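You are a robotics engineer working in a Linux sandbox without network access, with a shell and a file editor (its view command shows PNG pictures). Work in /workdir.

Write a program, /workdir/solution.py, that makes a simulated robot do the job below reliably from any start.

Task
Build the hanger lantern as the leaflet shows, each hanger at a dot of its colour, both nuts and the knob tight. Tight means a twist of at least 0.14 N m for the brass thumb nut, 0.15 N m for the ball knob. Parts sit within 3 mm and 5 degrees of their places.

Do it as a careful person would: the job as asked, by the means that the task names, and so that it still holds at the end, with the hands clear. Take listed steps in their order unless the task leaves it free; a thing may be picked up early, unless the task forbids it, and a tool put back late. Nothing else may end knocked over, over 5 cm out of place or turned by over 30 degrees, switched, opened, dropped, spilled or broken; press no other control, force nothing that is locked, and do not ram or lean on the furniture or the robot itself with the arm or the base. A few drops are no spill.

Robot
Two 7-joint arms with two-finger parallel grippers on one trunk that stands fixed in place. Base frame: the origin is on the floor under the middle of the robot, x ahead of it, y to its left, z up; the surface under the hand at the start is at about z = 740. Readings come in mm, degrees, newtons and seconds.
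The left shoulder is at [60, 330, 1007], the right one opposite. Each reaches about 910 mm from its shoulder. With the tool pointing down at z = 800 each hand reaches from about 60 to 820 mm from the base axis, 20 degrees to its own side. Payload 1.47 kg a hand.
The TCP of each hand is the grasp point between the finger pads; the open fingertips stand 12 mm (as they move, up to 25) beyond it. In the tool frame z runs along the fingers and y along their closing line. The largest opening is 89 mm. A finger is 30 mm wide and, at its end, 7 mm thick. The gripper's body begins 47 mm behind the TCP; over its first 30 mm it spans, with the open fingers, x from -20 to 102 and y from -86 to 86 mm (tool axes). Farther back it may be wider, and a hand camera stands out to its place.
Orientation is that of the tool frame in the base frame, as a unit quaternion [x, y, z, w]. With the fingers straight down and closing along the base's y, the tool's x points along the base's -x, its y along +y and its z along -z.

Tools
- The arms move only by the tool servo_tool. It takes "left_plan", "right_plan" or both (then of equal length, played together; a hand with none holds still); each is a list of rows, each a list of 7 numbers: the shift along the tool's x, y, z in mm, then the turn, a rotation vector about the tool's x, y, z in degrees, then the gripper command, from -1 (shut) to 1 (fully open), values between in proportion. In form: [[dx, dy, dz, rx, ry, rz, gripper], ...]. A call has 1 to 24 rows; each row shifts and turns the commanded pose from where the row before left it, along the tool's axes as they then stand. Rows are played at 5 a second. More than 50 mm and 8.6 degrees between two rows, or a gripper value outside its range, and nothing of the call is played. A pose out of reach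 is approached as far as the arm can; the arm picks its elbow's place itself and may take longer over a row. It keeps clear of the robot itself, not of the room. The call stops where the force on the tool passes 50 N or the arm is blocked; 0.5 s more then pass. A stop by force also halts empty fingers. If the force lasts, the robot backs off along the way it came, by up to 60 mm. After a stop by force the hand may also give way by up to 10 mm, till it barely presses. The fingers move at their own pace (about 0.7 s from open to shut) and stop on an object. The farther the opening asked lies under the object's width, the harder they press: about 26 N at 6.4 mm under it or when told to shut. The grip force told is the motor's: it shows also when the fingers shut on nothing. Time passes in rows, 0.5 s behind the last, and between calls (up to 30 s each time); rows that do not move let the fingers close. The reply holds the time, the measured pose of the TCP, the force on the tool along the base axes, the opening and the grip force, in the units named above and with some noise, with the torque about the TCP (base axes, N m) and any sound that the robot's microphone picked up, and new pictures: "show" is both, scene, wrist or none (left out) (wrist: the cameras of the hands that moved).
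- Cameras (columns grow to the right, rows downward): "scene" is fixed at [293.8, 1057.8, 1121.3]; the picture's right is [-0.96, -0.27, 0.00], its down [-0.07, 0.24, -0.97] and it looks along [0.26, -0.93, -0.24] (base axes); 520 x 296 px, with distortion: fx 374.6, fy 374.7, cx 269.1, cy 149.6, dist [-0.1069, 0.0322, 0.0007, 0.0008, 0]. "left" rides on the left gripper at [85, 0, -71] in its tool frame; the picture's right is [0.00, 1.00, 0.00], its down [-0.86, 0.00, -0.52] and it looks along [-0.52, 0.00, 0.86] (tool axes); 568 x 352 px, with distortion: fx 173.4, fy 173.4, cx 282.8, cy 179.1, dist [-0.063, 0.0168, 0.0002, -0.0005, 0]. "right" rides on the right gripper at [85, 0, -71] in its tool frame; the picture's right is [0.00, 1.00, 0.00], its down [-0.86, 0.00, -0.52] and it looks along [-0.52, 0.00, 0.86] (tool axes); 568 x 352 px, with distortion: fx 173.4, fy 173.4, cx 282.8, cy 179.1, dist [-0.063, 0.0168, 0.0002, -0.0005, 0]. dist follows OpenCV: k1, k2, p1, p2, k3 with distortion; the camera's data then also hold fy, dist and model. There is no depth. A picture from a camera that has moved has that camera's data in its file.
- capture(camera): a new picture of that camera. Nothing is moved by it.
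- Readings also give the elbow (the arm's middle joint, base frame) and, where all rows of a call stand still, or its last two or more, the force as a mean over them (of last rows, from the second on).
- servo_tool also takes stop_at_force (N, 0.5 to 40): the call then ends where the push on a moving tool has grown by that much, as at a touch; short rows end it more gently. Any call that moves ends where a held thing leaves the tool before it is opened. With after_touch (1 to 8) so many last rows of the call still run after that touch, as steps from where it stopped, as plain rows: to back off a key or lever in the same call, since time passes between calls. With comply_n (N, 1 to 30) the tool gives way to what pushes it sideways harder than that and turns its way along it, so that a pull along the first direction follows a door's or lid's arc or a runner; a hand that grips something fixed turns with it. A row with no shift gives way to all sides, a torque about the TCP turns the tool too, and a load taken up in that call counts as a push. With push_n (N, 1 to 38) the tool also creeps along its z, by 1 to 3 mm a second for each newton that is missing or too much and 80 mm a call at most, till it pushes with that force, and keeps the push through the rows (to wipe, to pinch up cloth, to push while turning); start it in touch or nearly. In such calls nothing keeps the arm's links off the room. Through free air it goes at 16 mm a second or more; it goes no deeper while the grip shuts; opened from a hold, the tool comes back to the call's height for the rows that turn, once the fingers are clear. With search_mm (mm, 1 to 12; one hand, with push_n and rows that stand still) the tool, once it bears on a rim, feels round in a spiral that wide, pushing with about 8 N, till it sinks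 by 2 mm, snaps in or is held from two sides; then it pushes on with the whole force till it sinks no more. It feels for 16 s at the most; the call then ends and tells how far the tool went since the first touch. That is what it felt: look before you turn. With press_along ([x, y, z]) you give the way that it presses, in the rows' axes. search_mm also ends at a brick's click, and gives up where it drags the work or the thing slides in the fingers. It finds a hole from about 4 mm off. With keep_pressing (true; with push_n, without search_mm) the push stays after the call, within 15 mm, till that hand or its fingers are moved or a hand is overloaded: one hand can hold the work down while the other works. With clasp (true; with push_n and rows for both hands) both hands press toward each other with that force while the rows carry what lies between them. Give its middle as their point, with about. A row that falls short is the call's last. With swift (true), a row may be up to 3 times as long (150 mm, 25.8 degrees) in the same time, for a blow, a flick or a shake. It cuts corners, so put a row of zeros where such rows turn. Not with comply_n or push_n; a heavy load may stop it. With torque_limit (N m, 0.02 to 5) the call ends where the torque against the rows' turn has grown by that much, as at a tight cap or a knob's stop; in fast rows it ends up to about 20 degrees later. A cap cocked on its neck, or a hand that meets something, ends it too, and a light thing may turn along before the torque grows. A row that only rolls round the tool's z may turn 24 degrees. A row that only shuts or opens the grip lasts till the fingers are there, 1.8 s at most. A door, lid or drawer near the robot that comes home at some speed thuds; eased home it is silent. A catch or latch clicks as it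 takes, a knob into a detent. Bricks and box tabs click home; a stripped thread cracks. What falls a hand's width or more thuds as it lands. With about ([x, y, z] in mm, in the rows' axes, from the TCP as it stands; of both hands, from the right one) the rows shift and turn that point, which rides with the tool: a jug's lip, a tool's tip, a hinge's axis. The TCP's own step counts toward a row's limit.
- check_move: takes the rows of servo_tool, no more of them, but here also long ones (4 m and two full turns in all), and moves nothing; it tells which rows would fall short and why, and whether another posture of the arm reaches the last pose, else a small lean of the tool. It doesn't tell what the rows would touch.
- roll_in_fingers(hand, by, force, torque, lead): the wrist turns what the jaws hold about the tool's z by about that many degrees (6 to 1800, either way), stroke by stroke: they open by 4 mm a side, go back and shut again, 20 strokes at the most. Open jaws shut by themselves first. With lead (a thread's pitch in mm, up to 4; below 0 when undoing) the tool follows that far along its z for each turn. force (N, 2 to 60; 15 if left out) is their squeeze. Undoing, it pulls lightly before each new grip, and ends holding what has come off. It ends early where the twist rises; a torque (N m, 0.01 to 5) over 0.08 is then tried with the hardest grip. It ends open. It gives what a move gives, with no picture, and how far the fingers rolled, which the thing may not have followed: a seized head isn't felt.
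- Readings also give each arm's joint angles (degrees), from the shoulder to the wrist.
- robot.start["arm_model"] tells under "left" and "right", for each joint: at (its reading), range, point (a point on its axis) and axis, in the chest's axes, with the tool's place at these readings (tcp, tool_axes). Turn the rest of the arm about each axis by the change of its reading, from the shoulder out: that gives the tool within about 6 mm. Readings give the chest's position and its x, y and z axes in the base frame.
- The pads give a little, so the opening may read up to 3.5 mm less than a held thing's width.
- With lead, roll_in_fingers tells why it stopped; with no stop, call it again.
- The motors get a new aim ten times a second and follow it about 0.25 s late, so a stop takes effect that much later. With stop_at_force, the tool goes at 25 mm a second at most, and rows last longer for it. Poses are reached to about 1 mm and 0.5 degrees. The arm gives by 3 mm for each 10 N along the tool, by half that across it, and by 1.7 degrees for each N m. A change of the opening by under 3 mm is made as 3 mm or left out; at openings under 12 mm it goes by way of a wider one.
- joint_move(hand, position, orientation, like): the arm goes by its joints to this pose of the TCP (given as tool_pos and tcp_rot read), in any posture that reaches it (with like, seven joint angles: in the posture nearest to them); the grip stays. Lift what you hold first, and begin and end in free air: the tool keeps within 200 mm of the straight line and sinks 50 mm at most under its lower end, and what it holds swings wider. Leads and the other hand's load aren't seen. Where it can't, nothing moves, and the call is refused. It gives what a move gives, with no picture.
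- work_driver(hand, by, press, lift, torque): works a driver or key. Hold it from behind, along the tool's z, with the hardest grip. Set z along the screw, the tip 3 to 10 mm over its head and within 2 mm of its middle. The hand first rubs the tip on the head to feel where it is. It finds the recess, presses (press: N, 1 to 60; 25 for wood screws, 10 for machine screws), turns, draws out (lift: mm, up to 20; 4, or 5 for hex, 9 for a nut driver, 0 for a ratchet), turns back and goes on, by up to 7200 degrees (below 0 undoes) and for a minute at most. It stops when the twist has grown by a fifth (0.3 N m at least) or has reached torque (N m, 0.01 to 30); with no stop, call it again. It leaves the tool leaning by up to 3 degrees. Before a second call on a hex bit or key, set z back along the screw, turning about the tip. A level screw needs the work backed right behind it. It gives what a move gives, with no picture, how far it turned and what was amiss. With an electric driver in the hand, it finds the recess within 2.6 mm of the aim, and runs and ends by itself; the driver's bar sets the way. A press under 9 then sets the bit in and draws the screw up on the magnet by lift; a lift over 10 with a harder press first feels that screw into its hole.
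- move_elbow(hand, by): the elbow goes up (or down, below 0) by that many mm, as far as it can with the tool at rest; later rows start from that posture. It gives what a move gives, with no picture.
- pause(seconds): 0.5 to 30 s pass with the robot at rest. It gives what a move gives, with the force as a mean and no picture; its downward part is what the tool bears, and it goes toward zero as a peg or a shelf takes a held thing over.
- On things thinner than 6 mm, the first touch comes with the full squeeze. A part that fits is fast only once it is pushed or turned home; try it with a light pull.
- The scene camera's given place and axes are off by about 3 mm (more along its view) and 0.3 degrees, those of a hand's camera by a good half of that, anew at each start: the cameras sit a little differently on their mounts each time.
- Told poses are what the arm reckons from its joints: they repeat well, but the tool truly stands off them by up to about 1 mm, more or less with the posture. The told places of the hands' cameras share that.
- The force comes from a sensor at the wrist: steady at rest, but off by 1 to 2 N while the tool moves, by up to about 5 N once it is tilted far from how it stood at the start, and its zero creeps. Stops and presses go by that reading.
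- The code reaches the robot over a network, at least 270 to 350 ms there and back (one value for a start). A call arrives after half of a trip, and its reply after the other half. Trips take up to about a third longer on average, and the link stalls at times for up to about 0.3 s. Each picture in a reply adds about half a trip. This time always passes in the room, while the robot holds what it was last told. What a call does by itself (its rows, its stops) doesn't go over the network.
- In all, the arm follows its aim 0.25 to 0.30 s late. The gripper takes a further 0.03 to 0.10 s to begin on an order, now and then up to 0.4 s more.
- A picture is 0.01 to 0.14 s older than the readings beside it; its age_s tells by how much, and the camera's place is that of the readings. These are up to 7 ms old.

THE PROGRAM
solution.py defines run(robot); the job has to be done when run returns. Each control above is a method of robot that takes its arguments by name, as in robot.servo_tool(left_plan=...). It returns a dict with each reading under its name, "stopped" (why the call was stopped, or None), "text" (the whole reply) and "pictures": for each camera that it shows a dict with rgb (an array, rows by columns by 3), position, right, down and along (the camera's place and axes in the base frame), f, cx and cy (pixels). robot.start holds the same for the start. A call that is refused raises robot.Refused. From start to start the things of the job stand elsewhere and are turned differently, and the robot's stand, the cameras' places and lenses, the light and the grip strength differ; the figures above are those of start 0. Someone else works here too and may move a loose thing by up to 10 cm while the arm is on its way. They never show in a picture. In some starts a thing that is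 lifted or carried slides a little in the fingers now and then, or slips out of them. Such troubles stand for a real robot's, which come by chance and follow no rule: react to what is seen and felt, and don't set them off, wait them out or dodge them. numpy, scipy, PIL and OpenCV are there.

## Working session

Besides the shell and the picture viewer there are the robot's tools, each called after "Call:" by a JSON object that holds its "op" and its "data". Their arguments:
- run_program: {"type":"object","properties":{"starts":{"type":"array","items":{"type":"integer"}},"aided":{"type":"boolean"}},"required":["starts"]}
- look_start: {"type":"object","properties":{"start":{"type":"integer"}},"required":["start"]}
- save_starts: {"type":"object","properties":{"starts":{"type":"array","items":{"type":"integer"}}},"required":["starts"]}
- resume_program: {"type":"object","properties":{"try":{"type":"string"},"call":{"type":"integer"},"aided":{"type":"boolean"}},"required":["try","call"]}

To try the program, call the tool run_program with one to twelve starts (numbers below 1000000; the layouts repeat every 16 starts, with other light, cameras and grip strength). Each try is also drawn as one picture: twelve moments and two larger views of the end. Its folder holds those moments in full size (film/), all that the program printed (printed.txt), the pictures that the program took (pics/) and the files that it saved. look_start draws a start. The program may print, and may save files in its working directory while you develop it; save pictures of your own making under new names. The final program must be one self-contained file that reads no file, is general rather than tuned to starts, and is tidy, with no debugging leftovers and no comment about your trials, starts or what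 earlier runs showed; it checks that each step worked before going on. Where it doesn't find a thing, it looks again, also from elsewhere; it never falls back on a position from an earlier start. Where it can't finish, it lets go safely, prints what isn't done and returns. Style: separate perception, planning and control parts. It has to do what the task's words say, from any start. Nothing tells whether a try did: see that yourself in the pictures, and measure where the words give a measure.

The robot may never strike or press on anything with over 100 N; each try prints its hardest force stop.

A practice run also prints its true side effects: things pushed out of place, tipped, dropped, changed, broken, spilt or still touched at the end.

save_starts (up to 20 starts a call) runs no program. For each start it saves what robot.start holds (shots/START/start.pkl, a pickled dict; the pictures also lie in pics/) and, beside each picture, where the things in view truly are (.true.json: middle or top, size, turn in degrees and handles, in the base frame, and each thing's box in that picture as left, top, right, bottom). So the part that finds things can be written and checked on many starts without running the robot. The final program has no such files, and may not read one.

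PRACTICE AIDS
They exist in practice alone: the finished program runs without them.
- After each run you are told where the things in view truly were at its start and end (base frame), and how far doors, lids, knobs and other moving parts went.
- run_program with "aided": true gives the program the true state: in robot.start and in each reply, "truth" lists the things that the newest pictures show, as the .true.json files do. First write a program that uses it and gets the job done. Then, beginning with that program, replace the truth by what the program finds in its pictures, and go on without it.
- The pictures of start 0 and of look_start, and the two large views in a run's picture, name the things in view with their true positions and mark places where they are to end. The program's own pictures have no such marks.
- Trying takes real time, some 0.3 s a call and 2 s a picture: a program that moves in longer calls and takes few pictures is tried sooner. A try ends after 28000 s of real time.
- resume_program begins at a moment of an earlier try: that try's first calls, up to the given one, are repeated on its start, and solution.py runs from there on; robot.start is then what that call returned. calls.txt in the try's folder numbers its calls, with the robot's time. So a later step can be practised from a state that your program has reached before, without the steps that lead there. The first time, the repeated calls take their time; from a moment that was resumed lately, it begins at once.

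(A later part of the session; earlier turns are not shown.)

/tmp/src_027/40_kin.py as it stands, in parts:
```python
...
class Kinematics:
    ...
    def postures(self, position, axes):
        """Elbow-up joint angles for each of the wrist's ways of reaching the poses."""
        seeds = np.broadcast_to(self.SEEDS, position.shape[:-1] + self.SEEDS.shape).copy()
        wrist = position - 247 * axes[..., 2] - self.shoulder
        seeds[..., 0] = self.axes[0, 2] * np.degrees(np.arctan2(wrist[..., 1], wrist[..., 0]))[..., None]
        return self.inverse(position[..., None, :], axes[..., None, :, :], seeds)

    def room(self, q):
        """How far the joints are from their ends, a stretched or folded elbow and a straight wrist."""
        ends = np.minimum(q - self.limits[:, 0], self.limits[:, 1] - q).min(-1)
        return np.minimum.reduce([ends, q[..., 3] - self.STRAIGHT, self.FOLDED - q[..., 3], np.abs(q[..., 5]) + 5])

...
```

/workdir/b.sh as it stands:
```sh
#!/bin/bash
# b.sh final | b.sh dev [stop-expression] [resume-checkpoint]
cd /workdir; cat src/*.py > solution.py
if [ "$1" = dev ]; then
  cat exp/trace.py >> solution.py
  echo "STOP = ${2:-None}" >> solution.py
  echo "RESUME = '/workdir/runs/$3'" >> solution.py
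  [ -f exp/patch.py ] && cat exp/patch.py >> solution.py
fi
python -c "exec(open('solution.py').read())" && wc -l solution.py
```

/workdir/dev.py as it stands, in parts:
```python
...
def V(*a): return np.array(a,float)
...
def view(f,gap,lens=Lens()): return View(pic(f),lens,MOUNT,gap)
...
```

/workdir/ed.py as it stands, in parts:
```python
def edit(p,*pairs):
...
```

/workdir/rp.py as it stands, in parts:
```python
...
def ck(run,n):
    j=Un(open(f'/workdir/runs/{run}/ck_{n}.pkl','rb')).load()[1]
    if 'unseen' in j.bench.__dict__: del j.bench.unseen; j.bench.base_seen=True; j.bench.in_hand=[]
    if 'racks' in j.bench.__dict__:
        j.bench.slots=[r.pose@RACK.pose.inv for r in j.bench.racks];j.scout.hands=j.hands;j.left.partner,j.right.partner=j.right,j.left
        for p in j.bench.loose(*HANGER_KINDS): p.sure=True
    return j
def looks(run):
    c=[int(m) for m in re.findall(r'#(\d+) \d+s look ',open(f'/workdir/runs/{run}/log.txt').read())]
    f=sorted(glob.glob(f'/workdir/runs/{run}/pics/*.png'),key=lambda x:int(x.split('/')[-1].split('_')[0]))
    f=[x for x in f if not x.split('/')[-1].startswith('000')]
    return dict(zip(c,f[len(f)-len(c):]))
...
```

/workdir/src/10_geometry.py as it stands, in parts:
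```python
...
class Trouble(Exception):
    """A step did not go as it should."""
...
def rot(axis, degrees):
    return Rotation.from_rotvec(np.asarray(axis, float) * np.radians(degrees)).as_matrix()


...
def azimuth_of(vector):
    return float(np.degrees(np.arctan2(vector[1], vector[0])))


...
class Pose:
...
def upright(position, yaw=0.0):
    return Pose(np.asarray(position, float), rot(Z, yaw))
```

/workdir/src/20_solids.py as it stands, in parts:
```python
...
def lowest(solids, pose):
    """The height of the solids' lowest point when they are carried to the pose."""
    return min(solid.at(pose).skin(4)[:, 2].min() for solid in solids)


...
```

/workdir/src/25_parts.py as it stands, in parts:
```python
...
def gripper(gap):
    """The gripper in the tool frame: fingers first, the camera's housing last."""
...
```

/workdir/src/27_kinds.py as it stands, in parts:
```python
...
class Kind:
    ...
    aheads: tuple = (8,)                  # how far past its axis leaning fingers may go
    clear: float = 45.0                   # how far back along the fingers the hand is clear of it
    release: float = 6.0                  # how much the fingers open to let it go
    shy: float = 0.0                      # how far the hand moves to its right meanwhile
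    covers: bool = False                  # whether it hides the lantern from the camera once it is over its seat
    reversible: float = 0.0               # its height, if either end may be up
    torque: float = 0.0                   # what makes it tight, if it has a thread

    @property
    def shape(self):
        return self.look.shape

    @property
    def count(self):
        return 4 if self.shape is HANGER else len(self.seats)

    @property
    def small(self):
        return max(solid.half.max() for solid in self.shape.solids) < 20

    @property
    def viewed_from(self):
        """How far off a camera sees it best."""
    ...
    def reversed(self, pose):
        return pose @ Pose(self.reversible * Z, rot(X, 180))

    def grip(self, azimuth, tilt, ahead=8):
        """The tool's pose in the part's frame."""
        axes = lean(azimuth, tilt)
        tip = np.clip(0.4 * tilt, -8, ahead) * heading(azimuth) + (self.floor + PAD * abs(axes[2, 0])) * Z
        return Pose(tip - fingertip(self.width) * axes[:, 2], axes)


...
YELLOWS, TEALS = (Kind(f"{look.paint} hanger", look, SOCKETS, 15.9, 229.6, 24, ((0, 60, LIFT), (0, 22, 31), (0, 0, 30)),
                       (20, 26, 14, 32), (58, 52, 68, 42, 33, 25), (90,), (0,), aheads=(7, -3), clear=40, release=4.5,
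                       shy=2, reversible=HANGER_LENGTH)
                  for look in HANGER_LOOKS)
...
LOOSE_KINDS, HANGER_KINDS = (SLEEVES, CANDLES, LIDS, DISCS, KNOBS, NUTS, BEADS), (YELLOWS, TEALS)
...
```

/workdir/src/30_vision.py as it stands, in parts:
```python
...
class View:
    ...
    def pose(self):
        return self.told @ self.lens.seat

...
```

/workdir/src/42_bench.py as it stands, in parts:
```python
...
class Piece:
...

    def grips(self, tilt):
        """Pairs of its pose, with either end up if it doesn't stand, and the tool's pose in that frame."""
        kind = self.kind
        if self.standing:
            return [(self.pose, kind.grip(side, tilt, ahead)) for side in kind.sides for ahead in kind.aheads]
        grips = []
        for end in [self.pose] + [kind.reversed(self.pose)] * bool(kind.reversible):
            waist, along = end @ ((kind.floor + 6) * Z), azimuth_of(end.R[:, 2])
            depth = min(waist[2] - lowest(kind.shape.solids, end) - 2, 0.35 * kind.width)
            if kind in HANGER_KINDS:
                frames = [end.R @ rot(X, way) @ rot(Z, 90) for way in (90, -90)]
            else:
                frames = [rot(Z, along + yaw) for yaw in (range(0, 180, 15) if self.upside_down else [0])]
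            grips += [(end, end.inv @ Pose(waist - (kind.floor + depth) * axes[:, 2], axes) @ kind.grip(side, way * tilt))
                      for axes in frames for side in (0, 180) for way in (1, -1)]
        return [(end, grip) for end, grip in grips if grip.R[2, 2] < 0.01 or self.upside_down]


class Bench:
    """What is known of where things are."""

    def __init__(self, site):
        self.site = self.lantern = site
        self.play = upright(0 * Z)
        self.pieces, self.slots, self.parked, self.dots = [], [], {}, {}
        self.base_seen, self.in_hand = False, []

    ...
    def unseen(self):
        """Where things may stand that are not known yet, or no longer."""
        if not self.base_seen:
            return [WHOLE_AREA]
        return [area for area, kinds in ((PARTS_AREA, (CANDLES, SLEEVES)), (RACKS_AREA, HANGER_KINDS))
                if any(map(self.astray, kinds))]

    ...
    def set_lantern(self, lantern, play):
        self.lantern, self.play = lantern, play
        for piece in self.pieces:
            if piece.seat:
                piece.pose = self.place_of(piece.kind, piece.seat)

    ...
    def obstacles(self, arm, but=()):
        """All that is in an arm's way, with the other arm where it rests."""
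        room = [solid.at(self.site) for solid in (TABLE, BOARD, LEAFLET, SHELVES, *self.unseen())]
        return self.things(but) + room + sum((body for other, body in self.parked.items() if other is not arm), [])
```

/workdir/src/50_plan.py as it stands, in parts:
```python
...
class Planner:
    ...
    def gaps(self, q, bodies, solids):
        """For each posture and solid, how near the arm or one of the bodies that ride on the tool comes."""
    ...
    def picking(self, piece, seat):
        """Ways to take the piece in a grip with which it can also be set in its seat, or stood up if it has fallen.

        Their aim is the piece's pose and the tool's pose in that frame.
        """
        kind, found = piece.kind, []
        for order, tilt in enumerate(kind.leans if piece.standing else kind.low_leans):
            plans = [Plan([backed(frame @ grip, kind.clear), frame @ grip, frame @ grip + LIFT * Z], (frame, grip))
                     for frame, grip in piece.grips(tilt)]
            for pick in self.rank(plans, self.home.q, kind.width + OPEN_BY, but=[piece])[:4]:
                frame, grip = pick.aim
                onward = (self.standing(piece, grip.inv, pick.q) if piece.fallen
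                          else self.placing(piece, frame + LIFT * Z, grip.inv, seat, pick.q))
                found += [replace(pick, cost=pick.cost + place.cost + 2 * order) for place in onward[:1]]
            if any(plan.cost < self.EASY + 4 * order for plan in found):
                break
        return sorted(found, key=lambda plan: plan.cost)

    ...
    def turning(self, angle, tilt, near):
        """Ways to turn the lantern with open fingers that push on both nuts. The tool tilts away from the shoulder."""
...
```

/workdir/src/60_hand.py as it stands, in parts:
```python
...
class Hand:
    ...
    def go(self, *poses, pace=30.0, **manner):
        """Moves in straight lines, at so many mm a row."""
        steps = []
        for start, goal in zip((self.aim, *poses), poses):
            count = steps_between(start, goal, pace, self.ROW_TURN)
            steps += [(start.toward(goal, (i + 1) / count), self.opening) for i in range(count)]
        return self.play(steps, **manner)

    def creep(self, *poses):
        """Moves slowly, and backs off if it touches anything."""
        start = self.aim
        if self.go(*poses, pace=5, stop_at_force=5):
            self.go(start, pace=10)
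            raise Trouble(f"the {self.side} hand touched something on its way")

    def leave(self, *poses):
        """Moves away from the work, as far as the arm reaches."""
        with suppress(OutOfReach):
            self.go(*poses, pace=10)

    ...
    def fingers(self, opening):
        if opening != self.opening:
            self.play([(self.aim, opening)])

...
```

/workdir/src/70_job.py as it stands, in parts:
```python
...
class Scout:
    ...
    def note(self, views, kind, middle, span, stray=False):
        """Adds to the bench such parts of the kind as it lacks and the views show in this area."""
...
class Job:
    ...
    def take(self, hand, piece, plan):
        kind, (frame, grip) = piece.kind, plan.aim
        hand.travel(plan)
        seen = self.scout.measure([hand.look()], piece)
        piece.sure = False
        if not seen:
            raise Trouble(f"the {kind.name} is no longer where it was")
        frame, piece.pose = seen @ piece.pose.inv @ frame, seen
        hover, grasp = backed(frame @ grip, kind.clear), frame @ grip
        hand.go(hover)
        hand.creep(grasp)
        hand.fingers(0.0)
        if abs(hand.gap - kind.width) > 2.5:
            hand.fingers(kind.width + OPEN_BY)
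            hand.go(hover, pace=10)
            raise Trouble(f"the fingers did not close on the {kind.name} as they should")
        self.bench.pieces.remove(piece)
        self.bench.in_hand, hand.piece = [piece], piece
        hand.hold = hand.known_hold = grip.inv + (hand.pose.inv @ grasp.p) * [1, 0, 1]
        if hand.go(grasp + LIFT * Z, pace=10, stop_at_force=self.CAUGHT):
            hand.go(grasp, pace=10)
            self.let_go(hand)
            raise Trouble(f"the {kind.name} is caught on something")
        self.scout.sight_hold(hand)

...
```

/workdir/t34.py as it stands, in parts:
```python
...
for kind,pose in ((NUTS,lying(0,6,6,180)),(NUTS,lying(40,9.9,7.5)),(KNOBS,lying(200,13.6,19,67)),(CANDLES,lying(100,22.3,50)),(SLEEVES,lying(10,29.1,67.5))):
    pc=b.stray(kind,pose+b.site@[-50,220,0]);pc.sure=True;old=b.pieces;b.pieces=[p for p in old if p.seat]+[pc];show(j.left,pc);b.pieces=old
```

```bash
cd /workdir && cat > t35.py <<'EOF'
from rp import *
run='027_start17';L=looks(run);j=ck(run,531);b=j.bench
b.pieces=[p for p in b.pieces if p.seat or p.kind is not TEALS]
vs=[view(L[531],31,j.right.lens)]
pc,=j.scout.note(vs,TEALS,V(545,-300,749),130,True);pc.sure=True;P=j.right.planner;print(b.site.p,b.unseen())
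def desc(t): return f'az{azimuth_of(np.cross(Z, t.R[:, 1])):.0f} l{np.degrees(np.arctan2(t.R[2, 0], -t.R[2, 2])):.0f}'
sol=b.obstacles(P.arm,[pc])
for tilt in TEALS.low_leans:
    for fr,g in pc.grips(tilt):
        t=fr@g
        if t.R[2,2]>0: continue
        q,ok=P.arm.postures(t.p,t.R)
        gs=P.gaps(q[ok],gripper(31),sol) if ok.any() else None
        print(tilt,desc(t),t.p,'reach',ok.sum(),P.arm.room(q[ok]).round(),None if gs is None else (gs.min(1).round(1),sol[gs[0].argmin()].pose.p-b.site.p))
EOF
python t35.py
```

```text
[517.37   4.66 749.54] []
58 az-39 l51 [ 478.52 -218.54  803.06] reach 6 [21. 21. 21. 39. 39. 39.] (array([-4., -4., -4., -4., -4., -4.]), array([ -13.64, -224.61,   13.26]))
58 az141 l-51 [ 478.52 -218.54  803.06] reach 6 [21. 21. 21. 26. 26. 26.] (array([-4., -4., -4., -4., -4., -4.]), array([ -13.64, -224.61,   13.26]))
58 az-39 l-65 [ 667.11 -376.36  774.37] reach 0 [] None
58 az141 l65 [ 667.11 -376.36  774.37] reach 0 [] None
52 az-39 l45 [ 479.86 -219.47  804.07] reach 6 [22. 22. 22. 40. 40. 40.] (array([-3.8, -3.8, -3.8, -5.5, -5.5, -5.5]), array([ -13.64, -224.61,   13.26]))
52 az141 l-45 [ 479.86 -219.47  804.07] reach 6 [22. 22. 22. 35. 35. 35.] (array([-3.8, -3.8, -3.8, -5.5, -5.5, -5.5]), array([ -13.64, -224.61,   13.26]))
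52 az-39 l-59 [ 666.18 -375.38  775.73] reach 0 [] None
52 az141 l59 [ 666.18 -375.38  775.73] reach 0 [] None
68 az-39 l61 [ 476.56 -217.34  800.69] reach 6 [21. 21. 21. 32. 32. 32.] (array([-8.9, -8.9, -8.9, -8.9, -8.9, -8.9]), array([-132.09,  -62.3 ,  128.86]))
68 az141 l-61 [ 476.56 -217.34  800.69] reach 6 [21. 21. 21. 15. 15. 15.] (array([-9., -9., -9., -9., -9., -9.]), array([-132.09,  -62.3 ,  128.86]))
68 az-39 l-75 [ 668.17 -377.68  771.54] reach 0 [] None
68 az141 l75 [ 668.17 -377.68  771.54] reach 0 [] None
42 az-39 l35 [ 482.35 -221.34  805.03] reach 6 [22. 22. 22. 46. 46. 46.] (array([ -3.6,  -3.6,  -3.6, -19.2, -19.2, -19.2]), array([ -13.64, -224.61,   13.26]))
42 az141 l-35 [ 482.35 -221.34  805.03] reach 6 [22. 22. 22. 46. 46. 46.] (array([ -3.6,  -3.6,  -3.6, -19.3, -19.3, -19.3]), array([ -13.64, -224.61,   13.26]))
42 az-39 l-49 [ 664.14 -373.45  777.39] reach 0 [] None
42 az141 l49 [ 664.14 -373.45  777.39] reach 0 [] None
33 az-39 l26 [ 484.8  -223.31  805.1 ] reach 6 [24. 24. 35. 35. 35. 35.] (array([ -3.5,  -3.5, -23.6, -23.6, -23.6, -23.6]), array([ -13.64, -224.61,   13.26]))
33 az141 l-26 [ 484.8  -223.31  805.1 ] reach 6 [24. 24. 24. 35. 35. 35.] (array([ -3.5,  -3.5,  -3.5, -23.7, -23.7, -23.7]), array([ -13.64, -224.61,   13.26]))
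33 az-39 l-40 [ 661.85 -371.46  778.18] reach 0 [] None
33 az141 l40 [ 661.85 -371.46  778.18] reach 0 [] None
25 az-39 l18 [ 487.08 -225.26  804.52] reach 6 [25. 25. 23. 23. 23. 23.] (array([-3.3, -3.3, -3.3, -3.3, -3.3, -3.3]), array([ -13.64, -224.61,   13.26]))
25 az141 l-18 [ 487.08 -225.26  804.52] reach 6 [25. 25. 25. 23. 23. 23.] (array([-3.3, -3.3, -3.3, -3.3, -3.3, -3.3]), array([ -13.64, -224.61,   13.26]))
25 az-39 l-32 [ 659.49 -369.52  778.32] reach 0 [] None
25 az141 l32 [ 659.49 -369.52  778.32] reach 0 [] None
```

```bash
cd /workdir && python - <<'EOF'
from ed import edit
edit('src/42_bench.py',
(('    def grips(self, tilt):','class Bench'),'''    def grips(self, tilt, shallow):
        """Pairs of its pose, with either end up if it doesn't stand, and the tool's pose in that frame."""
        kind = self.kind
        if self.standing:
            return [(self.pose, kind.grip(side, tilt, ahead)) for side in kind.sides for ahead in kind.aheads]
        grips = []
        for end in [self.pose] + [kind.reversed(self.pose)] * bool(kind.reversible):
            end, frames, depth = self._hanger_frames(end) if kind in HANGER_KINDS else self._round_frames(end)
            for axes, side, way in product(frames, (0, 180), (1, -1)):
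                under = Pose(end @ (kind.waist * Z) - (kind.floor + depth - shallow) * axes[:, 2], axes)
                grips.append((end, end.inv @ under @ kind.grip(side, way * tilt)))
        return [(end, grip) for end, grip in grips if grip.R[2, 2] < 0.01 or self.upside_down]

    def _round_frames(self, end):
        """The pose, axes with y along the closing line, and how far under its waist the fingertips go."""
        height = (end @ (self.kind.waist * Z))[2] - lowest(self.kind.shape.solids, end)
        yaws = range(0, 180, 15) if self.upside_down else [azimuth_of(end.R[:, 2])]
        return end, [rot(Z, yaw) for yaw in yaws], min(height - 2, 0.35 * self.kind.width)

    def _hanger_frames(self, end):
        """The same for a hanger. One that lies nearly flat is taken level, and rights itself between the pads."""
        roll = np.degrees(np.arctan(end.R[2, 0] / (end.R[2, 1] + 1e-9)))
        if abs(roll) < 20 and end.tilt > 45:
            end = end @ upright(0 * Z, -roll)
        return end, [end.R @ rot(X, way) @ rot(Z, 90) for way in (90, -90)], 2.8


'''))
edit('src/27_kinds.py',
('''    @property
    def rest(self):''','''    @property
    def waist(self):
        """Where along its axis it is taken when it doesn't stand."""
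        return self.floor + 6

    @property
    def rest(self):'''))
edit('src/50_plan.py',
('''        for order, tilt in enumerate(kind.leans if piece.standing else kind.low_leans):
''','''        manners = product([0], kind.leans) if piece.standing else product((0, 2.5), kind.low_leans)
        for order, (shallow, tilt) in enumerate(manners):
'''),('piece.grips(tilt)]','piece.grips(tilt, shallow)]'))
edit('src/60_hand.py',
(('    def creep(self','    def leave('),'''    def creep(self, goal, slack=0.0):
        """Moves slowly, and backs off if it touches anything before it is within the slack of the goal."""
        start = self.aim
        if self.go(goal, pace=5, stop_at_force=5):
            if np.linalg.norm(self.pose.p - goal.p) > slack:
                self.go(start, pace=10)
                raise Trouble(f"the {self.side} hand touched something on its way")
            self.go(self.aim + Z)

'''))
edit('src/70_job.py',
('''        hand.creep(grasp)
        hand.fingers(0.0)
''','''        hand.creep(grasp, slack=0.0 if piece.standing else 4.0)
        hand.fingers(0.0)
'''))
EOF
sed -i 's/b.pieces=\[p for p in old if p.seat\]+\[pc\]/b.pieces=[p for p in old if p.seat and p.kind is not kind]+[pc]/' t34.py; python t34.py
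```

```text
[ 664.42 -377.6   753.29] y-129.1 t83.3 True 8
teal hanger right 7 0.7s
   az140 l-51 22 [ 38.   5.   0. 146. -78.  51. -37.] to az-90 l32 [ 502.38 -385.72  753.56] y-0.1 t1.2 [ 12.  -3.   0. 111. -32.  81. 109.] route in True out 2
   az140 l-45 24 [ 34.   2.   0. 146. -73.  45. -45.] to az-90 l38 [ 502.38 -385.72  753.56] y-0.1 t1.2 [ 14.  -1.   0. 112. -37.  83. 113.] route in True out 2
   az140 l-35 27 [ 27.  -1.   0. 146. -62.  37. -61.] to az-90 l48 [ 502.38 -385.72  753.56] y-0.1 t1.2 [ 19.   2.   0. 112. -45.  88. 119.] route in True out 2
nut left 8 6.4s
   az0 l-35 16 [10. 35.  0. 93.  6. 86.  8.] to az-120 l55 [527.86 247.08 770.24] y-121.8 t90.0 [ -11.   42.    0.   92.   38.   89. -147.] route in True out 1
   az15 l-35 17 [ 6. 33.  0. 97. 12. 83. 16.] to az-120 l55 [527.86 247.08 770.24] y-30.0 t90.0 [ -11.   42.    0.   92.   38.   89. -147.] route in True out 1
   az30 l-35 17 [  2.  30.   0. 103.  18.  78.  24.] to az-120 l55 [477.64 152.2  770.24] y-30.0 t90.0 [  -0.   32.    0.  109.   46.   79. -147.] route in True out 2
nut left 3 2.4s
   az40 l-35 17 [  0.  27.   0. 108.  23.  75.  28.] to az-120 l55 [476.52 150.26 762.24] y-120.0 t0.0 [  -0.   32.    0.  109.   46.   79. -147.] route in True out 2
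   az-140 l55 19 [  -6.   46.    0.   86.   28.   97. -155.] to az0 l-35 [517.8  264.61 758.43] y-180.0 t0.0 [ 6. 42.  0. 82.  3. 91.  5.] route in True out 1
   az-140 l35 26 [   0.   27.    0.  108.   23.   75. -152.] to az-150 l-55 [391.84  16.25 762.24] y30.0 t0.0 [ 68.  21.   0. 128. -64.  65. -34.] route in True out 3
knob left 7 5.6s
   az-160 l-35 29 [ 20.  -4.   0. 154. -87.  22. -59.] to az-120 l32 [409.97 211.18 749.54] y-120.0 t0.0 [   2.    8.    0.  136.   34.   57. -142.] route in False out 2
   az20 l35 30 [ 46.  13.   0. 146.  98. -32. -37.] to az180 l-32 [388.21   5.01 749.54] y-0.0 t0.0 [ 69.  24.   0. 123. 122. -35. 119.] route in True out 3
   az20 l48 31 [ 54.  22.   0. 155.  76. -47.  -4.] to az-150 l-19 [429.34 231.51 749.54] y30.0 t0.0 [ 33.  13.   0. 129. 148. -33.  90.] route in True out 1
candle left 3 2.4s
   az-80 l55 15 [ -19.   13.    0.  138.   64.   64. -149.] to az0 l-35 [407.32 224.9  749.54] y-180.0 t0.0 [ 12.  18.   0. 114.   7.  82.   9.] route in True out 1
   az100 l-35 17 [ -5.   2.   0. 143.  52.  46.  54.] to az-90 l55 [487.76 157.27 749.54] y-90.0 t0.0 [  -1.   15.    0.  131.   68.   62. -141.] route in True out 1
   az-80 l35 18 [  -5.    2.    0.  143.   52.   46. -126.] to az30 l-55 [407.1  218.67 749.54] y-150.0 t0.0 [  0.  30.   0. 106.  24.  95.  21.] route in True out 1
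sleeve left 2 1.7s
   az10 l-35 12 [ 6. 41.  0. 81.  9. 92. 14.] to az-120 l55 [534.88 259.23 749.54] y-120.0 t0.0 [ -11.   34.    0.   91.   38.   96. -142.] route in True out 2
   az-170 l35 19 [   6.   41.    0.   81.    9.   92. -166.] to az30 l-55 [412.5  221.79 749.54] y-150.0 t0.0 [ -0.  25.   0. 105.  24. 100.  23.] route in True out 1
```

```bash
cd /workdir && cat > t36.py <<'EOF'
from rp import *
j=ck('027_start17',450);b=j.bench;s0=b.site
for xy in ((567,4),(517,4),(617,54),(667,104),(567,54),(667,-46),(567,104),(567,-46),(672,-50),(672,108)):
    d=V(*xy,s0.p[2])-b.site.p
    b.site=b.site+d;b.slots=[s+d for s in b.slots]
    for p in b.pieces: p.pose=p.pose+d
    out=[]
    for yaw,ang in ((0,-45),(0,45),(45,90),(135,90),(-135,90),(-45,-45),(-90,-90),(180,-90),(90,-90)):
        b.set_lantern(upright(b.site.p,yaw),b.play)
        r=next(((h.side[0],tilt,round(pl[0].cost)) for tilt in (0,1.5,3,4.5) for h in j.hands[::-1] for pl in [h.planner.turning(ang,tilt,h.planner.home.q)] if pl),None)
        out.append(r and '%s%s/%s'%r)
    print(xy,*out)
EOF
python t36.py; ./b.sh dev None
```

```text
(567, 4) r0/6 r0/7 r0/6 r0/8 r0/6 r0/6 r0/7 r0/6 r0/7
(517, 4) r0/6 r0/7 r0/6 r0/7 r0/6 r0/6 r0/7 r0/6 r0/7
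(617, 54) l0/7 l0/6 l0/6 l0/7 l0/6 l0/6 l0/6 l0/7 l0/6
(667, 104) l0/8 l0/7 l0/7 l0/8 l0/7 l0/7 l0/7 l0/8 l0/7
(567, 54) r0/7 r0/8 r0/7 r0/8 r0/7 r0/7 r0/8 r0/7 r0/8
(667, -46) r1.5/13 r1.5/14 r1.5/13 r1.5/14 r1.5/13 r1.5/13 r1.5/14 r1.5/13 r1.5/14
(567, 104) l0/6 l0/6 l0/6 l0/6 l0/6 l0/6 l0/6 l0/6 l0/6
(567, -46) r0/6 r0/7 r0/6 r0/7 r0/6 r0/6 r0/7 r0/6 r0/7
(672, -50) r3/9 r3/11 r3/10 r3/11 r3/10 r3/10 r3/11 r3/10 r3/11
(672, 108) l0/9 l0/8 l0/8 l0/9 l0/8 l0/8 l0/8 l0/9 l0/8
2240 solution.py
```

Call:
{"op": "run_program", "data": {"starts": [34,37,39,42], "aided": true}}

```text
start 34: the program ran to its end; ended at 710 s after 264 calls; force stops 0; side effects: lantern candle on the floor; picture: runs/028_start34/film.png
truly, at the start (base frame, mm): battery candle middle [439.0, 295.0, 799.0], turned -178.0 degrees; frosted sleeve middle [707.0, 233.0, 816.0], turned 88.0 degrees; wooden bead middle [489.0, 195.0, 757.0], turned -24.0 degrees; wooden bead middle [437.0, 164.0, 757.0], turned -97.0 degrees; slotted disc middle [488.0, 476.0, 790.0], turned -153.0 degrees; yellow hanger middle [503.0, -170.0, 877.0], turned 0.0 degrees; teal hanger middle [503.0, -225.0, 877.0], turned 0.0 degrees; yellow hanger middle [503.0, -280.0, 877.0], turned 0.0 degrees; teal hanger middle [503.0, -335.0, 877.0], turned 0.0 degrees; yellow hanger middle [643.0, -170.0, 877.0], turned 0.0 degrees; teal hanger middle [643.0, -225.0, 877.0], turned 0.0 degrees; yellow hanger middle [643.0, -280.0, 877.0], turned 0.0 degrees; teal hanger middle [643.0, -335.0, 877.0], turned 0.0 degrees; tin lid middle [715.0, 396.0, 766.0], turned 178.0 degrees; brass thumb nut middle [583.0, 306.0, 755.0], turned 113.0 degrees; brass thumb nut middle [542.0, 185.0, 755.0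], turned -79.0 degrees
truly, at the end (base frame, mm): frosted sleeve middle [708.0, 234.0, 816.0], turned 90.0 degrees; wooden bead middle [489.0, 195.0, 757.0], turned -24.0 degrees; wooden bead middle [437.0, 164.0, 757.0], turned -97.0 degrees; slotted disc middle [488.0, 476.0, 790.0], turned -154.0 degrees; yellow hanger middle [503.0, -170.0, 877.0], turned 0.0 degrees; teal hanger middle [503.0, -225.0, 877.0], turned 0.0 degrees; yellow hanger middle [503.0, -280.0, 877.0], turned 0.0 degrees; teal hanger middle [503.0, -335.0, 877.0], turned 0.0 degrees; yellow hanger middle [847.0, -125.0, 748.0], turned -123.0 degrees; teal hanger middle [783.0, -365.0, 788.0], turned 120.0 degrees; yellow hanger middle [643.0, -280.0, 877.0], turned 0.0 degrees; teal hanger middle [643.0, -335.0, 877.0], turned 0.0 degrees; tin lid middle [715.0, 396.0, 766.0], turned 178.0 degrees; brass thumb nut middle [583.0, 306.0, 755.0], turned 113.0 degrees; brass thumb nut middle [546.0, 185.0, 755.0], turned -99.0 degrees; ball knob middle [685.0, 190.0, 762.0], turned -148.0 degrees
Trying again, as no arm reaches there clear of other things.
Trying again, as no arm reaches there clear of other things.
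GIVE UP candle
DROP sleeve 60
Trying again, as the sleeve slipped out of the fingers.
RECOVERED sleeve #264 710s [707.3 234.1 748.7] y0.2 t0.0
dev stop
END #264 710s real 938

start 37: the program ran to its end; ended at 771 s after 325 calls; force stops 0; side effects: none; picture: runs/028_start37/film.png
truly, at the start (base frame, mm): battery candle middle [455.0, 201.0, 799.0], turned -87.0 degrees; frosted sleeve middle [701.0, 256.0, 816.0], turned -81.0 degrees; wooden bead middle [451.0, 124.0, 757.0], turned 96.0 degrees; wooden bead middle [359.0, 284.0, 750.0], turned 91.0 degrees; slotted disc middle [421.0, 444.0, 789.0], turned 155.0 degrees; yellow hanger middle [453.0, -170.0, 877.0], turned 0.0 degrees; teal hanger middle [453.0, -225.0, 877.0], turned 0.0 degrees; yellow hanger middle [453.0, -280.0, 877.0], turned 0.0 degrees; teal hanger middle [453.0, -335.0, 877.0], turned 0.0 degrees; yellow hanger middle [593.0, -170.0, 877.0], turned 0.0 degrees; teal hanger middle [593.0, -225.0, 877.0], turned 0.0 degrees; yellow hanger middle [593.0, -280.0, 877.0], turned 0.0 degrees; teal hanger middle [593.0, -335.0, 877.0], turned 0.0 degrees; tin lid middle [642.0, 403.0, 766.0], turned -90.0 degrees; brass thumb nut middle [465.0, 310.0, 755.0], turned -26.0 degrees; brass thumb nut middle [495.0, 261.0, 755.0], turned 74.0 degrees
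truly, at the end (base frame, mm): battery candle middle [472.0, 266.0, 799.0], turned 74.0 degrees; frosted sleeve middle [431.0, 175.0, 816.0], turned -55.0 degrees; wooden bead middle [451.0, 124.0, 757.0], turned 96.0 degrees; wooden bead middle [359.0, 284.0, 750.0], turned 91.0 degrees; slotted disc middle [420.0, 444.0, 789.0], turned 155.0 degrees; yellow hanger middle [453.0, -170.0, 877.0], turned 0.0 degrees; teal hanger middle [453.0, -225.0, 877.0], turned 0.0 degrees; yellow hanger middle [453.0, -280.0, 877.0], turned 0.0 degrees; teal hanger middle [453.0, -335.0, 877.0], turned 0.0 degrees; yellow hanger middle [781.0, -219.0, 750.0], turned 123.0 degrees; teal hanger middle [694.0, -445.0, 745.0], turned 69.0 degrees; yellow hanger middle [593.0, -280.0, 877.0], turned 0.0 degrees; teal hanger middle [593.0, -335.0, 877.0], turned 0.0 degrees; tin lid middle [641.0, 404.0, 766.0], turned -90.0 degrees; brass thumb nut middle [465.0, 310.0, 755.0], turned -26.0 degrees; brass thumb nut middle [524.0, 201.0, 759.0], turned 146.0 degrees
DROP candle 30
Trying again, as the candle slipped out of the fingers.
RECOVERED candle #277 635s [472.2 265.8 748.4] y-1.5 t0.0
DROP sleeve 60
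Trying again, as the sleeve slipped out of the fingers.
RECOVERED sleeve #324 770s [431.  174.2 748.8] y-2.0 t0.0
dev stop
END #324 770s real 980

start 39: the program ran to its end; ended at 546 s after 273 calls; force stops 0; side effects: none; picture: runs/028_start39/film.png
truly, at the start (base frame, mm): battery candle middle [401.0, 221.0, 799.0], turned 81.0 degrees; frosted sleeve middle [667.0, 310.0, 816.0], turned -90.0 degrees; wooden bead middle [444.0, 295.0, 757.0], turned -121.0 degrees; wooden bead middle [449.0, 157.0, 757.0], turned 114.0 degrees; slotted disc middle [467.0, 453.0, 790.0], turned -90.0 degrees; yellow hanger middle [453.0, -120.0, 877.0], turned 0.0 degrees; teal hanger middle [453.0, -175.0, 877.0], turned 0.0 degrees; yellow hanger middle [453.0, -230.0, 877.0], turned 0.0 degrees; teal hanger middle [453.0, -285.0, 877.0], turned 0.0 degrees; yellow hanger middle [593.0, -120.0, 877.0], turned 0.0 degrees; teal hanger middle [593.0, -175.0, 877.0], turned 0.0 degrees; yellow hanger middle [593.0, -230.0, 877.0], turned 0.0 degrees; teal hanger middle [593.0, -285.0, 877.0], turned 0.0 degrees; tin lid middle [642.0, 453.0, 766.0], turned -90.0 degrees; brass thumb nut middle [530.0, 352.0, 755.0], turned 6.0 degrees; brass thumb nut middle [552.0, 275.0, 755.0], turned -90.0 degrees
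truly, at the end (base frame, mm): battery candle middle [417.0, 116.0, 799.0], turned -176.0 degrees; frosted sleeve middle [667.0, 310.0, 816.0], turned -90.0 degrees; wooden bead middle [444.0, 295.0, 757.0], turned -121.0 degrees; wooden bead middle [449.0, 157.0, 757.0], turned 114.0 degrees; slotted disc middle [467.0, 453.0, 790.0], turned -90.0 degrees; yellow hanger middle [453.0, -120.0, 877.0], turned 0.0 degrees; teal hanger middle [453.0, -175.0, 877.0], turned 0.0 degrees; yellow hanger middle [453.0, -230.0, 877.0], turned 0.0 degrees; teal hanger middle [453.0, -285.0, 877.0], turned 0.0 degrees; yellow hanger middle [664.0, -287.0, 788.0], turned 90.0 degrees; teal hanger middle [593.0, -175.0, 877.0], turned 0.0 degrees; yellow hanger middle [593.0, -230.0, 877.0], turned 0.0 degrees; teal hanger middle [593.0, -285.0, 877.0], turned 0.0 degrees; tin lid middle [642.0, 453.0, 766.0], turned -90.0 degrees; brass thumb nut middle [530.0, 352.0, 755.0], turned 6.0 degrees; brass thumb nut middle [551.0, 272.0, 755.0], turned -135.0 degrees
Trying again, as the candle slipped out of the fingers.
RECOVERED candle #266 534s [417.3 116.  749.1] y2.1 t0.0
Trying again, as no arm reaches there clear of other things.
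Trying again, as no arm reaches there clear of other things.
SKIP sleeve
Trying again, as no arm reaches there clear of other things.
dev stop
END #271 545s real 697

start 42: the program ran to its end; ended at 760 s after 400 calls; force stops 0; side effects: none; picture: runs/028_start42/film.png
truly, at the start (base frame, mm): battery candle middle [394.0, 144.0, 799.0], turned -47.0 degrees; frosted sleeve middle [678.0, 147.0, 816.0], turned 88.0 degrees; wooden bead middle [425.0, 35.0, 757.0], turned 104.0 degrees; wooden bead middle [491.0, 95.0, 757.0], turned 29.0 degrees; slotted disc middle [433.0, 326.0, 790.0], turned -124.0 degrees; yellow hanger middle [453.0, -270.0, 877.0], turned 0.0 degrees; teal hanger middle [453.0, -325.0, 877.0], turned 0.0 degrees; yellow hanger middle [453.0, -380.0, 877.0], turned 0.0 degrees; teal hanger middle [453.0, -435.0, 877.0], turned 0.0 degrees; yellow hanger middle [593.0, -270.0, 877.0], turned 0.0 degrees; teal hanger middle [593.0, -325.0, 877.0], turned 0.0 degrees; yellow hanger middle [593.0, -380.0, 877.0], turned 0.0 degrees; teal hanger middle [593.0, -435.0, 877.0], turned 0.0 degrees; tin lid middle [665.0, 331.0, 766.0], turned 89.0 degrees; brass thumb nut middle [490.0, 192.0, 755.0], turned -98.0 degrees; brass thumb nut middle [562.0, 115.0, 755.0], turned 77.0 degrees
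truly, at the end (base frame, mm): battery candle middle [582.0, 205.0, 799.0], turned -150.0 degrees; frosted sleeve middle [674.0, 143.0, 816.0], turned 81.0 degrees; wooden bead middle [425.0, 35.0, 757.0], turned 104.0 degrees; wooden bead middle [491.0, 95.0, 757.0], turned 29.0 degrees; slotted disc middle [433.0, 326.0, 790.0], turned -124.0 degrees; yellow hanger middle [453.0, -270.0, 877.0], turned 0.0 degrees; teal hanger middle [453.0, -325.0, 877.0], turned 0.0 degrees; yellow hanger middle [453.0, -380.0, 877.0], turned 0.0 degrees; teal hanger middle [453.0, -435.0, 877.0], turned 0.0 degrees; yellow hanger middle [822.0, -273.0, 780.0], turned -180.0 degrees; teal hanger middle [593.0, -325.0, 877.0], turned 0.0 degrees; yellow hanger middle [593.0, -380.0, 877.0], turned 0.0 degrees; teal hanger middle [593.0, -435.0, 877.0], turned 0.0 degrees; tin lid middle [665.0, 331.0, 766.0], turned 89.0 degrees; brass thumb nut middle [490.0, 192.0, 755.0], turned -98.0 degrees; brass thumb nut middle [557.0, 112.0, 755.0], turned 108.0 degrees
Trying again, as the candle slipped out of the fingers.
Trying again, as the candle does not come down in its place.
RECOVERED candle #374 709s [581.4 204.8 748.3] y-2.6 t0.0
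DROP sleeve 60
Trying again, as the sleeve slipped out of the fingers.
RECOVERED sleeve #400 760s [672.7 143.6 748.1] y0.5 t0.0
dev stop
END #400 760s real 955
```

```bash
cd /workdir; for s in 34 37; do echo "=== $s"; grep -v "^   #\|lantern\|SEARCH\|^      0\|hold\|HEIGHT\|measure\|take\|inspect" runs/028_start$s/log.txt | awk '/truth/ && /hanger/ && !/\] 0.0 [01] /{print; next} /truth/ && !/hanger/ && !/ 0 \[/ {print; next} !/truth/{print}' | sed 's/  */ /g' | cut -c1-150 | uniq | head -75; done
```

```text
=== 34
 CAL [0.1 1. 0. ] [-0.27, 0.07, -0.04] [617.3 55.4 749.2] y-0.1 t0.0
 DOTS ['yellow', 'teal']
 CAL [ 0.6 0.3 -1. ] [-0.06, -0.01, 0.03] [616.7 54.6 748.9] y-0.1 t0.0
== #27 66s add yellow hanger
 PLAN right az90 l20 c4 [7, 16, 0, 86, 21, 77, -87] 0.6s
DROP yellow hanger 1
 PLAN right az90 l20 c1 [8, 16, 0, 86, 21, 77, -86] 0.2s
 TEXT 39 heard: thud
Trying again, as the yellow hanger slipped out of the fingers.
 FALLEN 2 1.0s 0.61 [ 971.6 -160.5 744.5] y-122.7 t87.5 mid [ 846.1 -124.8 746.8]
 FALLEN 2 1.0s 0.67 [ 971.4 -161.1 745. ] y-122.8 t87.3 mid [ 845.9 -125.3 747.6]
 truth yellow hanger [847.0, -125.0, 748.0] -123.0 93 [735.0, 762.0]
== #51 107s add yellow hanger
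Trying again, as no arm reaches there clear of other things.
== #51 107s add yellow hanger
Trying again, as no arm reaches there clear of other things.
== #51 107s add yellow hanger
Trying again, as no arm reaches there clear of other things.
== #51 107s add yellow hanger
Trying again, as no arm reaches there clear of other things.
== #51 107s add yellow hanger
Trying again, as no arm reaches there clear of other things.
GIVE UP yellow hanger
== #51 107s add teal hanger
 PLAN right az90 l20 c5 [1, 15, 0, 87, 20, 80, -93] 0.6s
DROP teal hanger 3
 PLAN right az90 l20 c1 [2, 15, 0, 87, 20, 79, -92] 0.3s
Trying again, as the teal hanger slipped out of the fingers.
 FALLEN 2 1.2s 0.42 [ 741.5 -297.4 893.3] y120.6 t126.3 mid [ 781.3 -365. 789.1]
 FALLEN 2 1.0s 0.37 [ 749.6 -309. 888.3] y69.4 t128.1 mid [ 812.6 -364.3 788.2]
 truth teal hanger [783.0, -365.0, 788.0] 120.0 126 [677.0, 899.0]
== #74 159s add teal hanger
Trying again, as no arm reaches there clear of other things.
== #74 159s add teal hanger
Trying again, as no arm reaches there clear of other things.
== #74 159s add teal hanger
Trying again, as no arm reaches there clear of other things.
== #74 159s add teal hanger
Trying again, as no arm reaches there clear of other things.
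== #74 159s add teal hanger
Trying again, as no arm reaches there clear of other things.
GIVE UP teal hanger
== #74 159s add nut
 PLAN left az-15 l-0 c10 [17, 18, 0, 120, 0, 42, 2] 1.7s
DROP nut 150
 TEXT 92 heard: thud
Trying again, as the nut slipped out of the fingers.
RECOVERED nut #106 216s [542.7 185.6 749.6] y-0.0 t0.0
== #106 216s add nut
 PLAN left az-15 l-0 c11 [17, 18, 0, 120, 0, 42, 2] 1.7s
DROP nut 230
 TEXT 115 heard: thud
Trying again, as the nut slipped out of the fingers.
RECOVERED nut #129 256s [545.9 185.5 749.3] y-0.0 t0.0
== #129 256s add knob
 PLAN left az30 l35 c20 [15, 20, 0, 123, -67, 26, 104] 1.8s
DROP knob 100
 TEXT 145 heard: thud
Trying again, as the knob slipped out of the fingers.
 truth ball knob [685.0, 190.0, 762.0] -148.0 83 [742.0, 783.0]
== #160 311s add knob
Trying again, as no arm reaches there clear of other things.
== #160 311s add knob
Trying again, as no arm reaches there clear of other things.
== #160 311s add knob
Trying again, as no arm reaches there clear of other things.
== #160 311s add knob
Trying again, as no arm reaches there clear of other things.
== #160 311s add knob
Trying again, as no arm reaches there clear of other things.
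GIVE UP knob
== #160 311s add nut
 PLAN left az-15 l-0 c11 [17, 18, 0, 119, 0, 42, 2] 1.6s
DROP nut 80
 TEXT 170 heard: thud
=== 37
 CAL [ 0.7 -0.1 -1.4] [-0.1, 0.07, 0.24] [567.1 54.8 749.1] y-0.0 t0.0
 DOTS ['yellow', 'teal']
 CAL [-1.9 1.2 -0.6] [-0.1, 0.02, -0.01] [567.6 54.8 748.9] y0.0 t0.0
== #26 62s add yellow hanger
 PLAN right az89 l20 c4 [7, 5, 0, 100, 21, 74, -88] 0.7s
DROP yellow hanger 1
 PLAN right az90 l20 c1 [9, 5, 0, 100, 21, 74, -86] 0.3s
 TEXT 38 heard: thud
Trying again, as the yellow hanger slipped out of the fingers.
 FALLEN 2 1.0s 0.58 [ 693.7 -315.2 761.8] y121.2 t94.0 mid [ 781.7 -219.8 748. ]
 FALLEN 2 1.0s 0.73 [ 694.6 -315.4 762.8] y121.4 t94.1 mid [ 782.1 -219.5 749.8]
 truth yellow hanger [781.0, -219.0, 750.0] 121.0 94 [732.0, 767.0]
== #51 105s add yellow hanger
Trying again, as no arm reaches there clear of other things.
== #51 105s add yellow hanger
Trying again, as no arm reaches there clear of other things.
== #51 105s add yellow hanger
Trying again, as no arm reaches there clear of other things.
== #51 105s add yellow hanger
Trying again, as no arm reaches there clear of other things.
== #51 105s add yellow hanger
Trying again, as no arm reaches there clear of other things.
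GIVE UP yellow hanger
== #51 105s add teal hanger
 PLAN right az90 l20 c4 [1, 5, 0, 100, 21, 77, -94] 0.6s
DROP teal hanger 3
 PLAN right az90 l20 c1 [3, 5, 0, 100, 21, 76, -92] 0.3s
 TEXT 62 heard: thud
Trying again, as the teal hanger slipped out of the fingers.
 FALLEN 2 1.1s 0.51 [ 567.1 -429.2 766.8] y67.9 t95.5 mid [ 695.1 -444.5 746.8]
 FALLEN 2 1.1s 0.68 [ 565. -434.2 743.5] y68.8 t90.4 mid [ 695.1 -444.4 742.5]
 truth teal hanger [694.0, -445.0, 745.0] 69.0 90 [740.0, 750.0]
== #74 150s add teal hanger
Trying again, as no arm reaches there clear of other things.
== #74 150s add teal hanger
Trying again, as no arm reaches there clear of other things.
== #74 150s add teal hanger
Trying again, as no arm reaches there clear of other things.
== #74 150s add teal hanger
Trying again, as no arm reaches there clear of other things.
== #74 150s add teal hanger
Trying again, as no arm reaches there clear of other things.
GIVE UP teal hanger
== #74 150s add nut
 PLAN left az15 l-0 c9 [9, 8, 0, 134, 0, 38, 24] 1.9s
DROP nut 150
 TEXT 91 heard: thud
Trying again, as the nut slipped out of the fingers.
 truth brass thumb nut [510.0, 290.0, 755.0] -93.0 180 [749.0, 761.0]
== #104 211s add nut
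 PLAN left az-30 l-35 c17 [12, 40, 0, 86, -10, 88, -15] 4.6s
 truth brass thumb nut [510.0, 290.0, 755.0] -93.0 180 [749.0, 761.0]
 truth brass thumb nut [510.0, 290.0, 793.0] -93.0 180 [787.0, 799.0]
 - #112 230s stand_up
 PLAN left az-120 l55 c9 [-6, 40, 0, 95, 42, 86, -145] 0.6s
 truth brass thumb nut [524.0, 197.0, 807.0] 150.0 90 [794.0, 821.0]
 truth brass thumb nut [524.0, 201.0, 759.0] 146.0 90 [747.0, 771.0]
Trying again, as a nut is not to be seen.
GIVE UP nut
== #170 393s add knob
 PLAN left az-30 l0 c4 [8, 24, 0, 109, 0, 47, -22] 1.6s
DROP knob 100
 TEXT 187 heard: thud
Trying again, as the knob slipped out of the fingers.
RECOVERED knob #195 438s [599.6 255.2 749.1] y0.0 t0.0
== #195 438s add knob
 PLAN left az-30 l0 c4 [8, 24, 0, 109, 0, 47, -22] 1.7s
DROP knob 200
 TEXT 205 heard: thud
Trying again, as the knob slipped out of the fingers.
RECOVERED knob #217 477s [612.9 298.8 744. ] y0.0 t0.0
== #217 477s add candle
 PLAN left az60 l55 c23 [53, 15, 0, 128, -51, 75, 145] 2.9s
DROP candle 30
Trying again, as the candle slipped out of the fingers.
```

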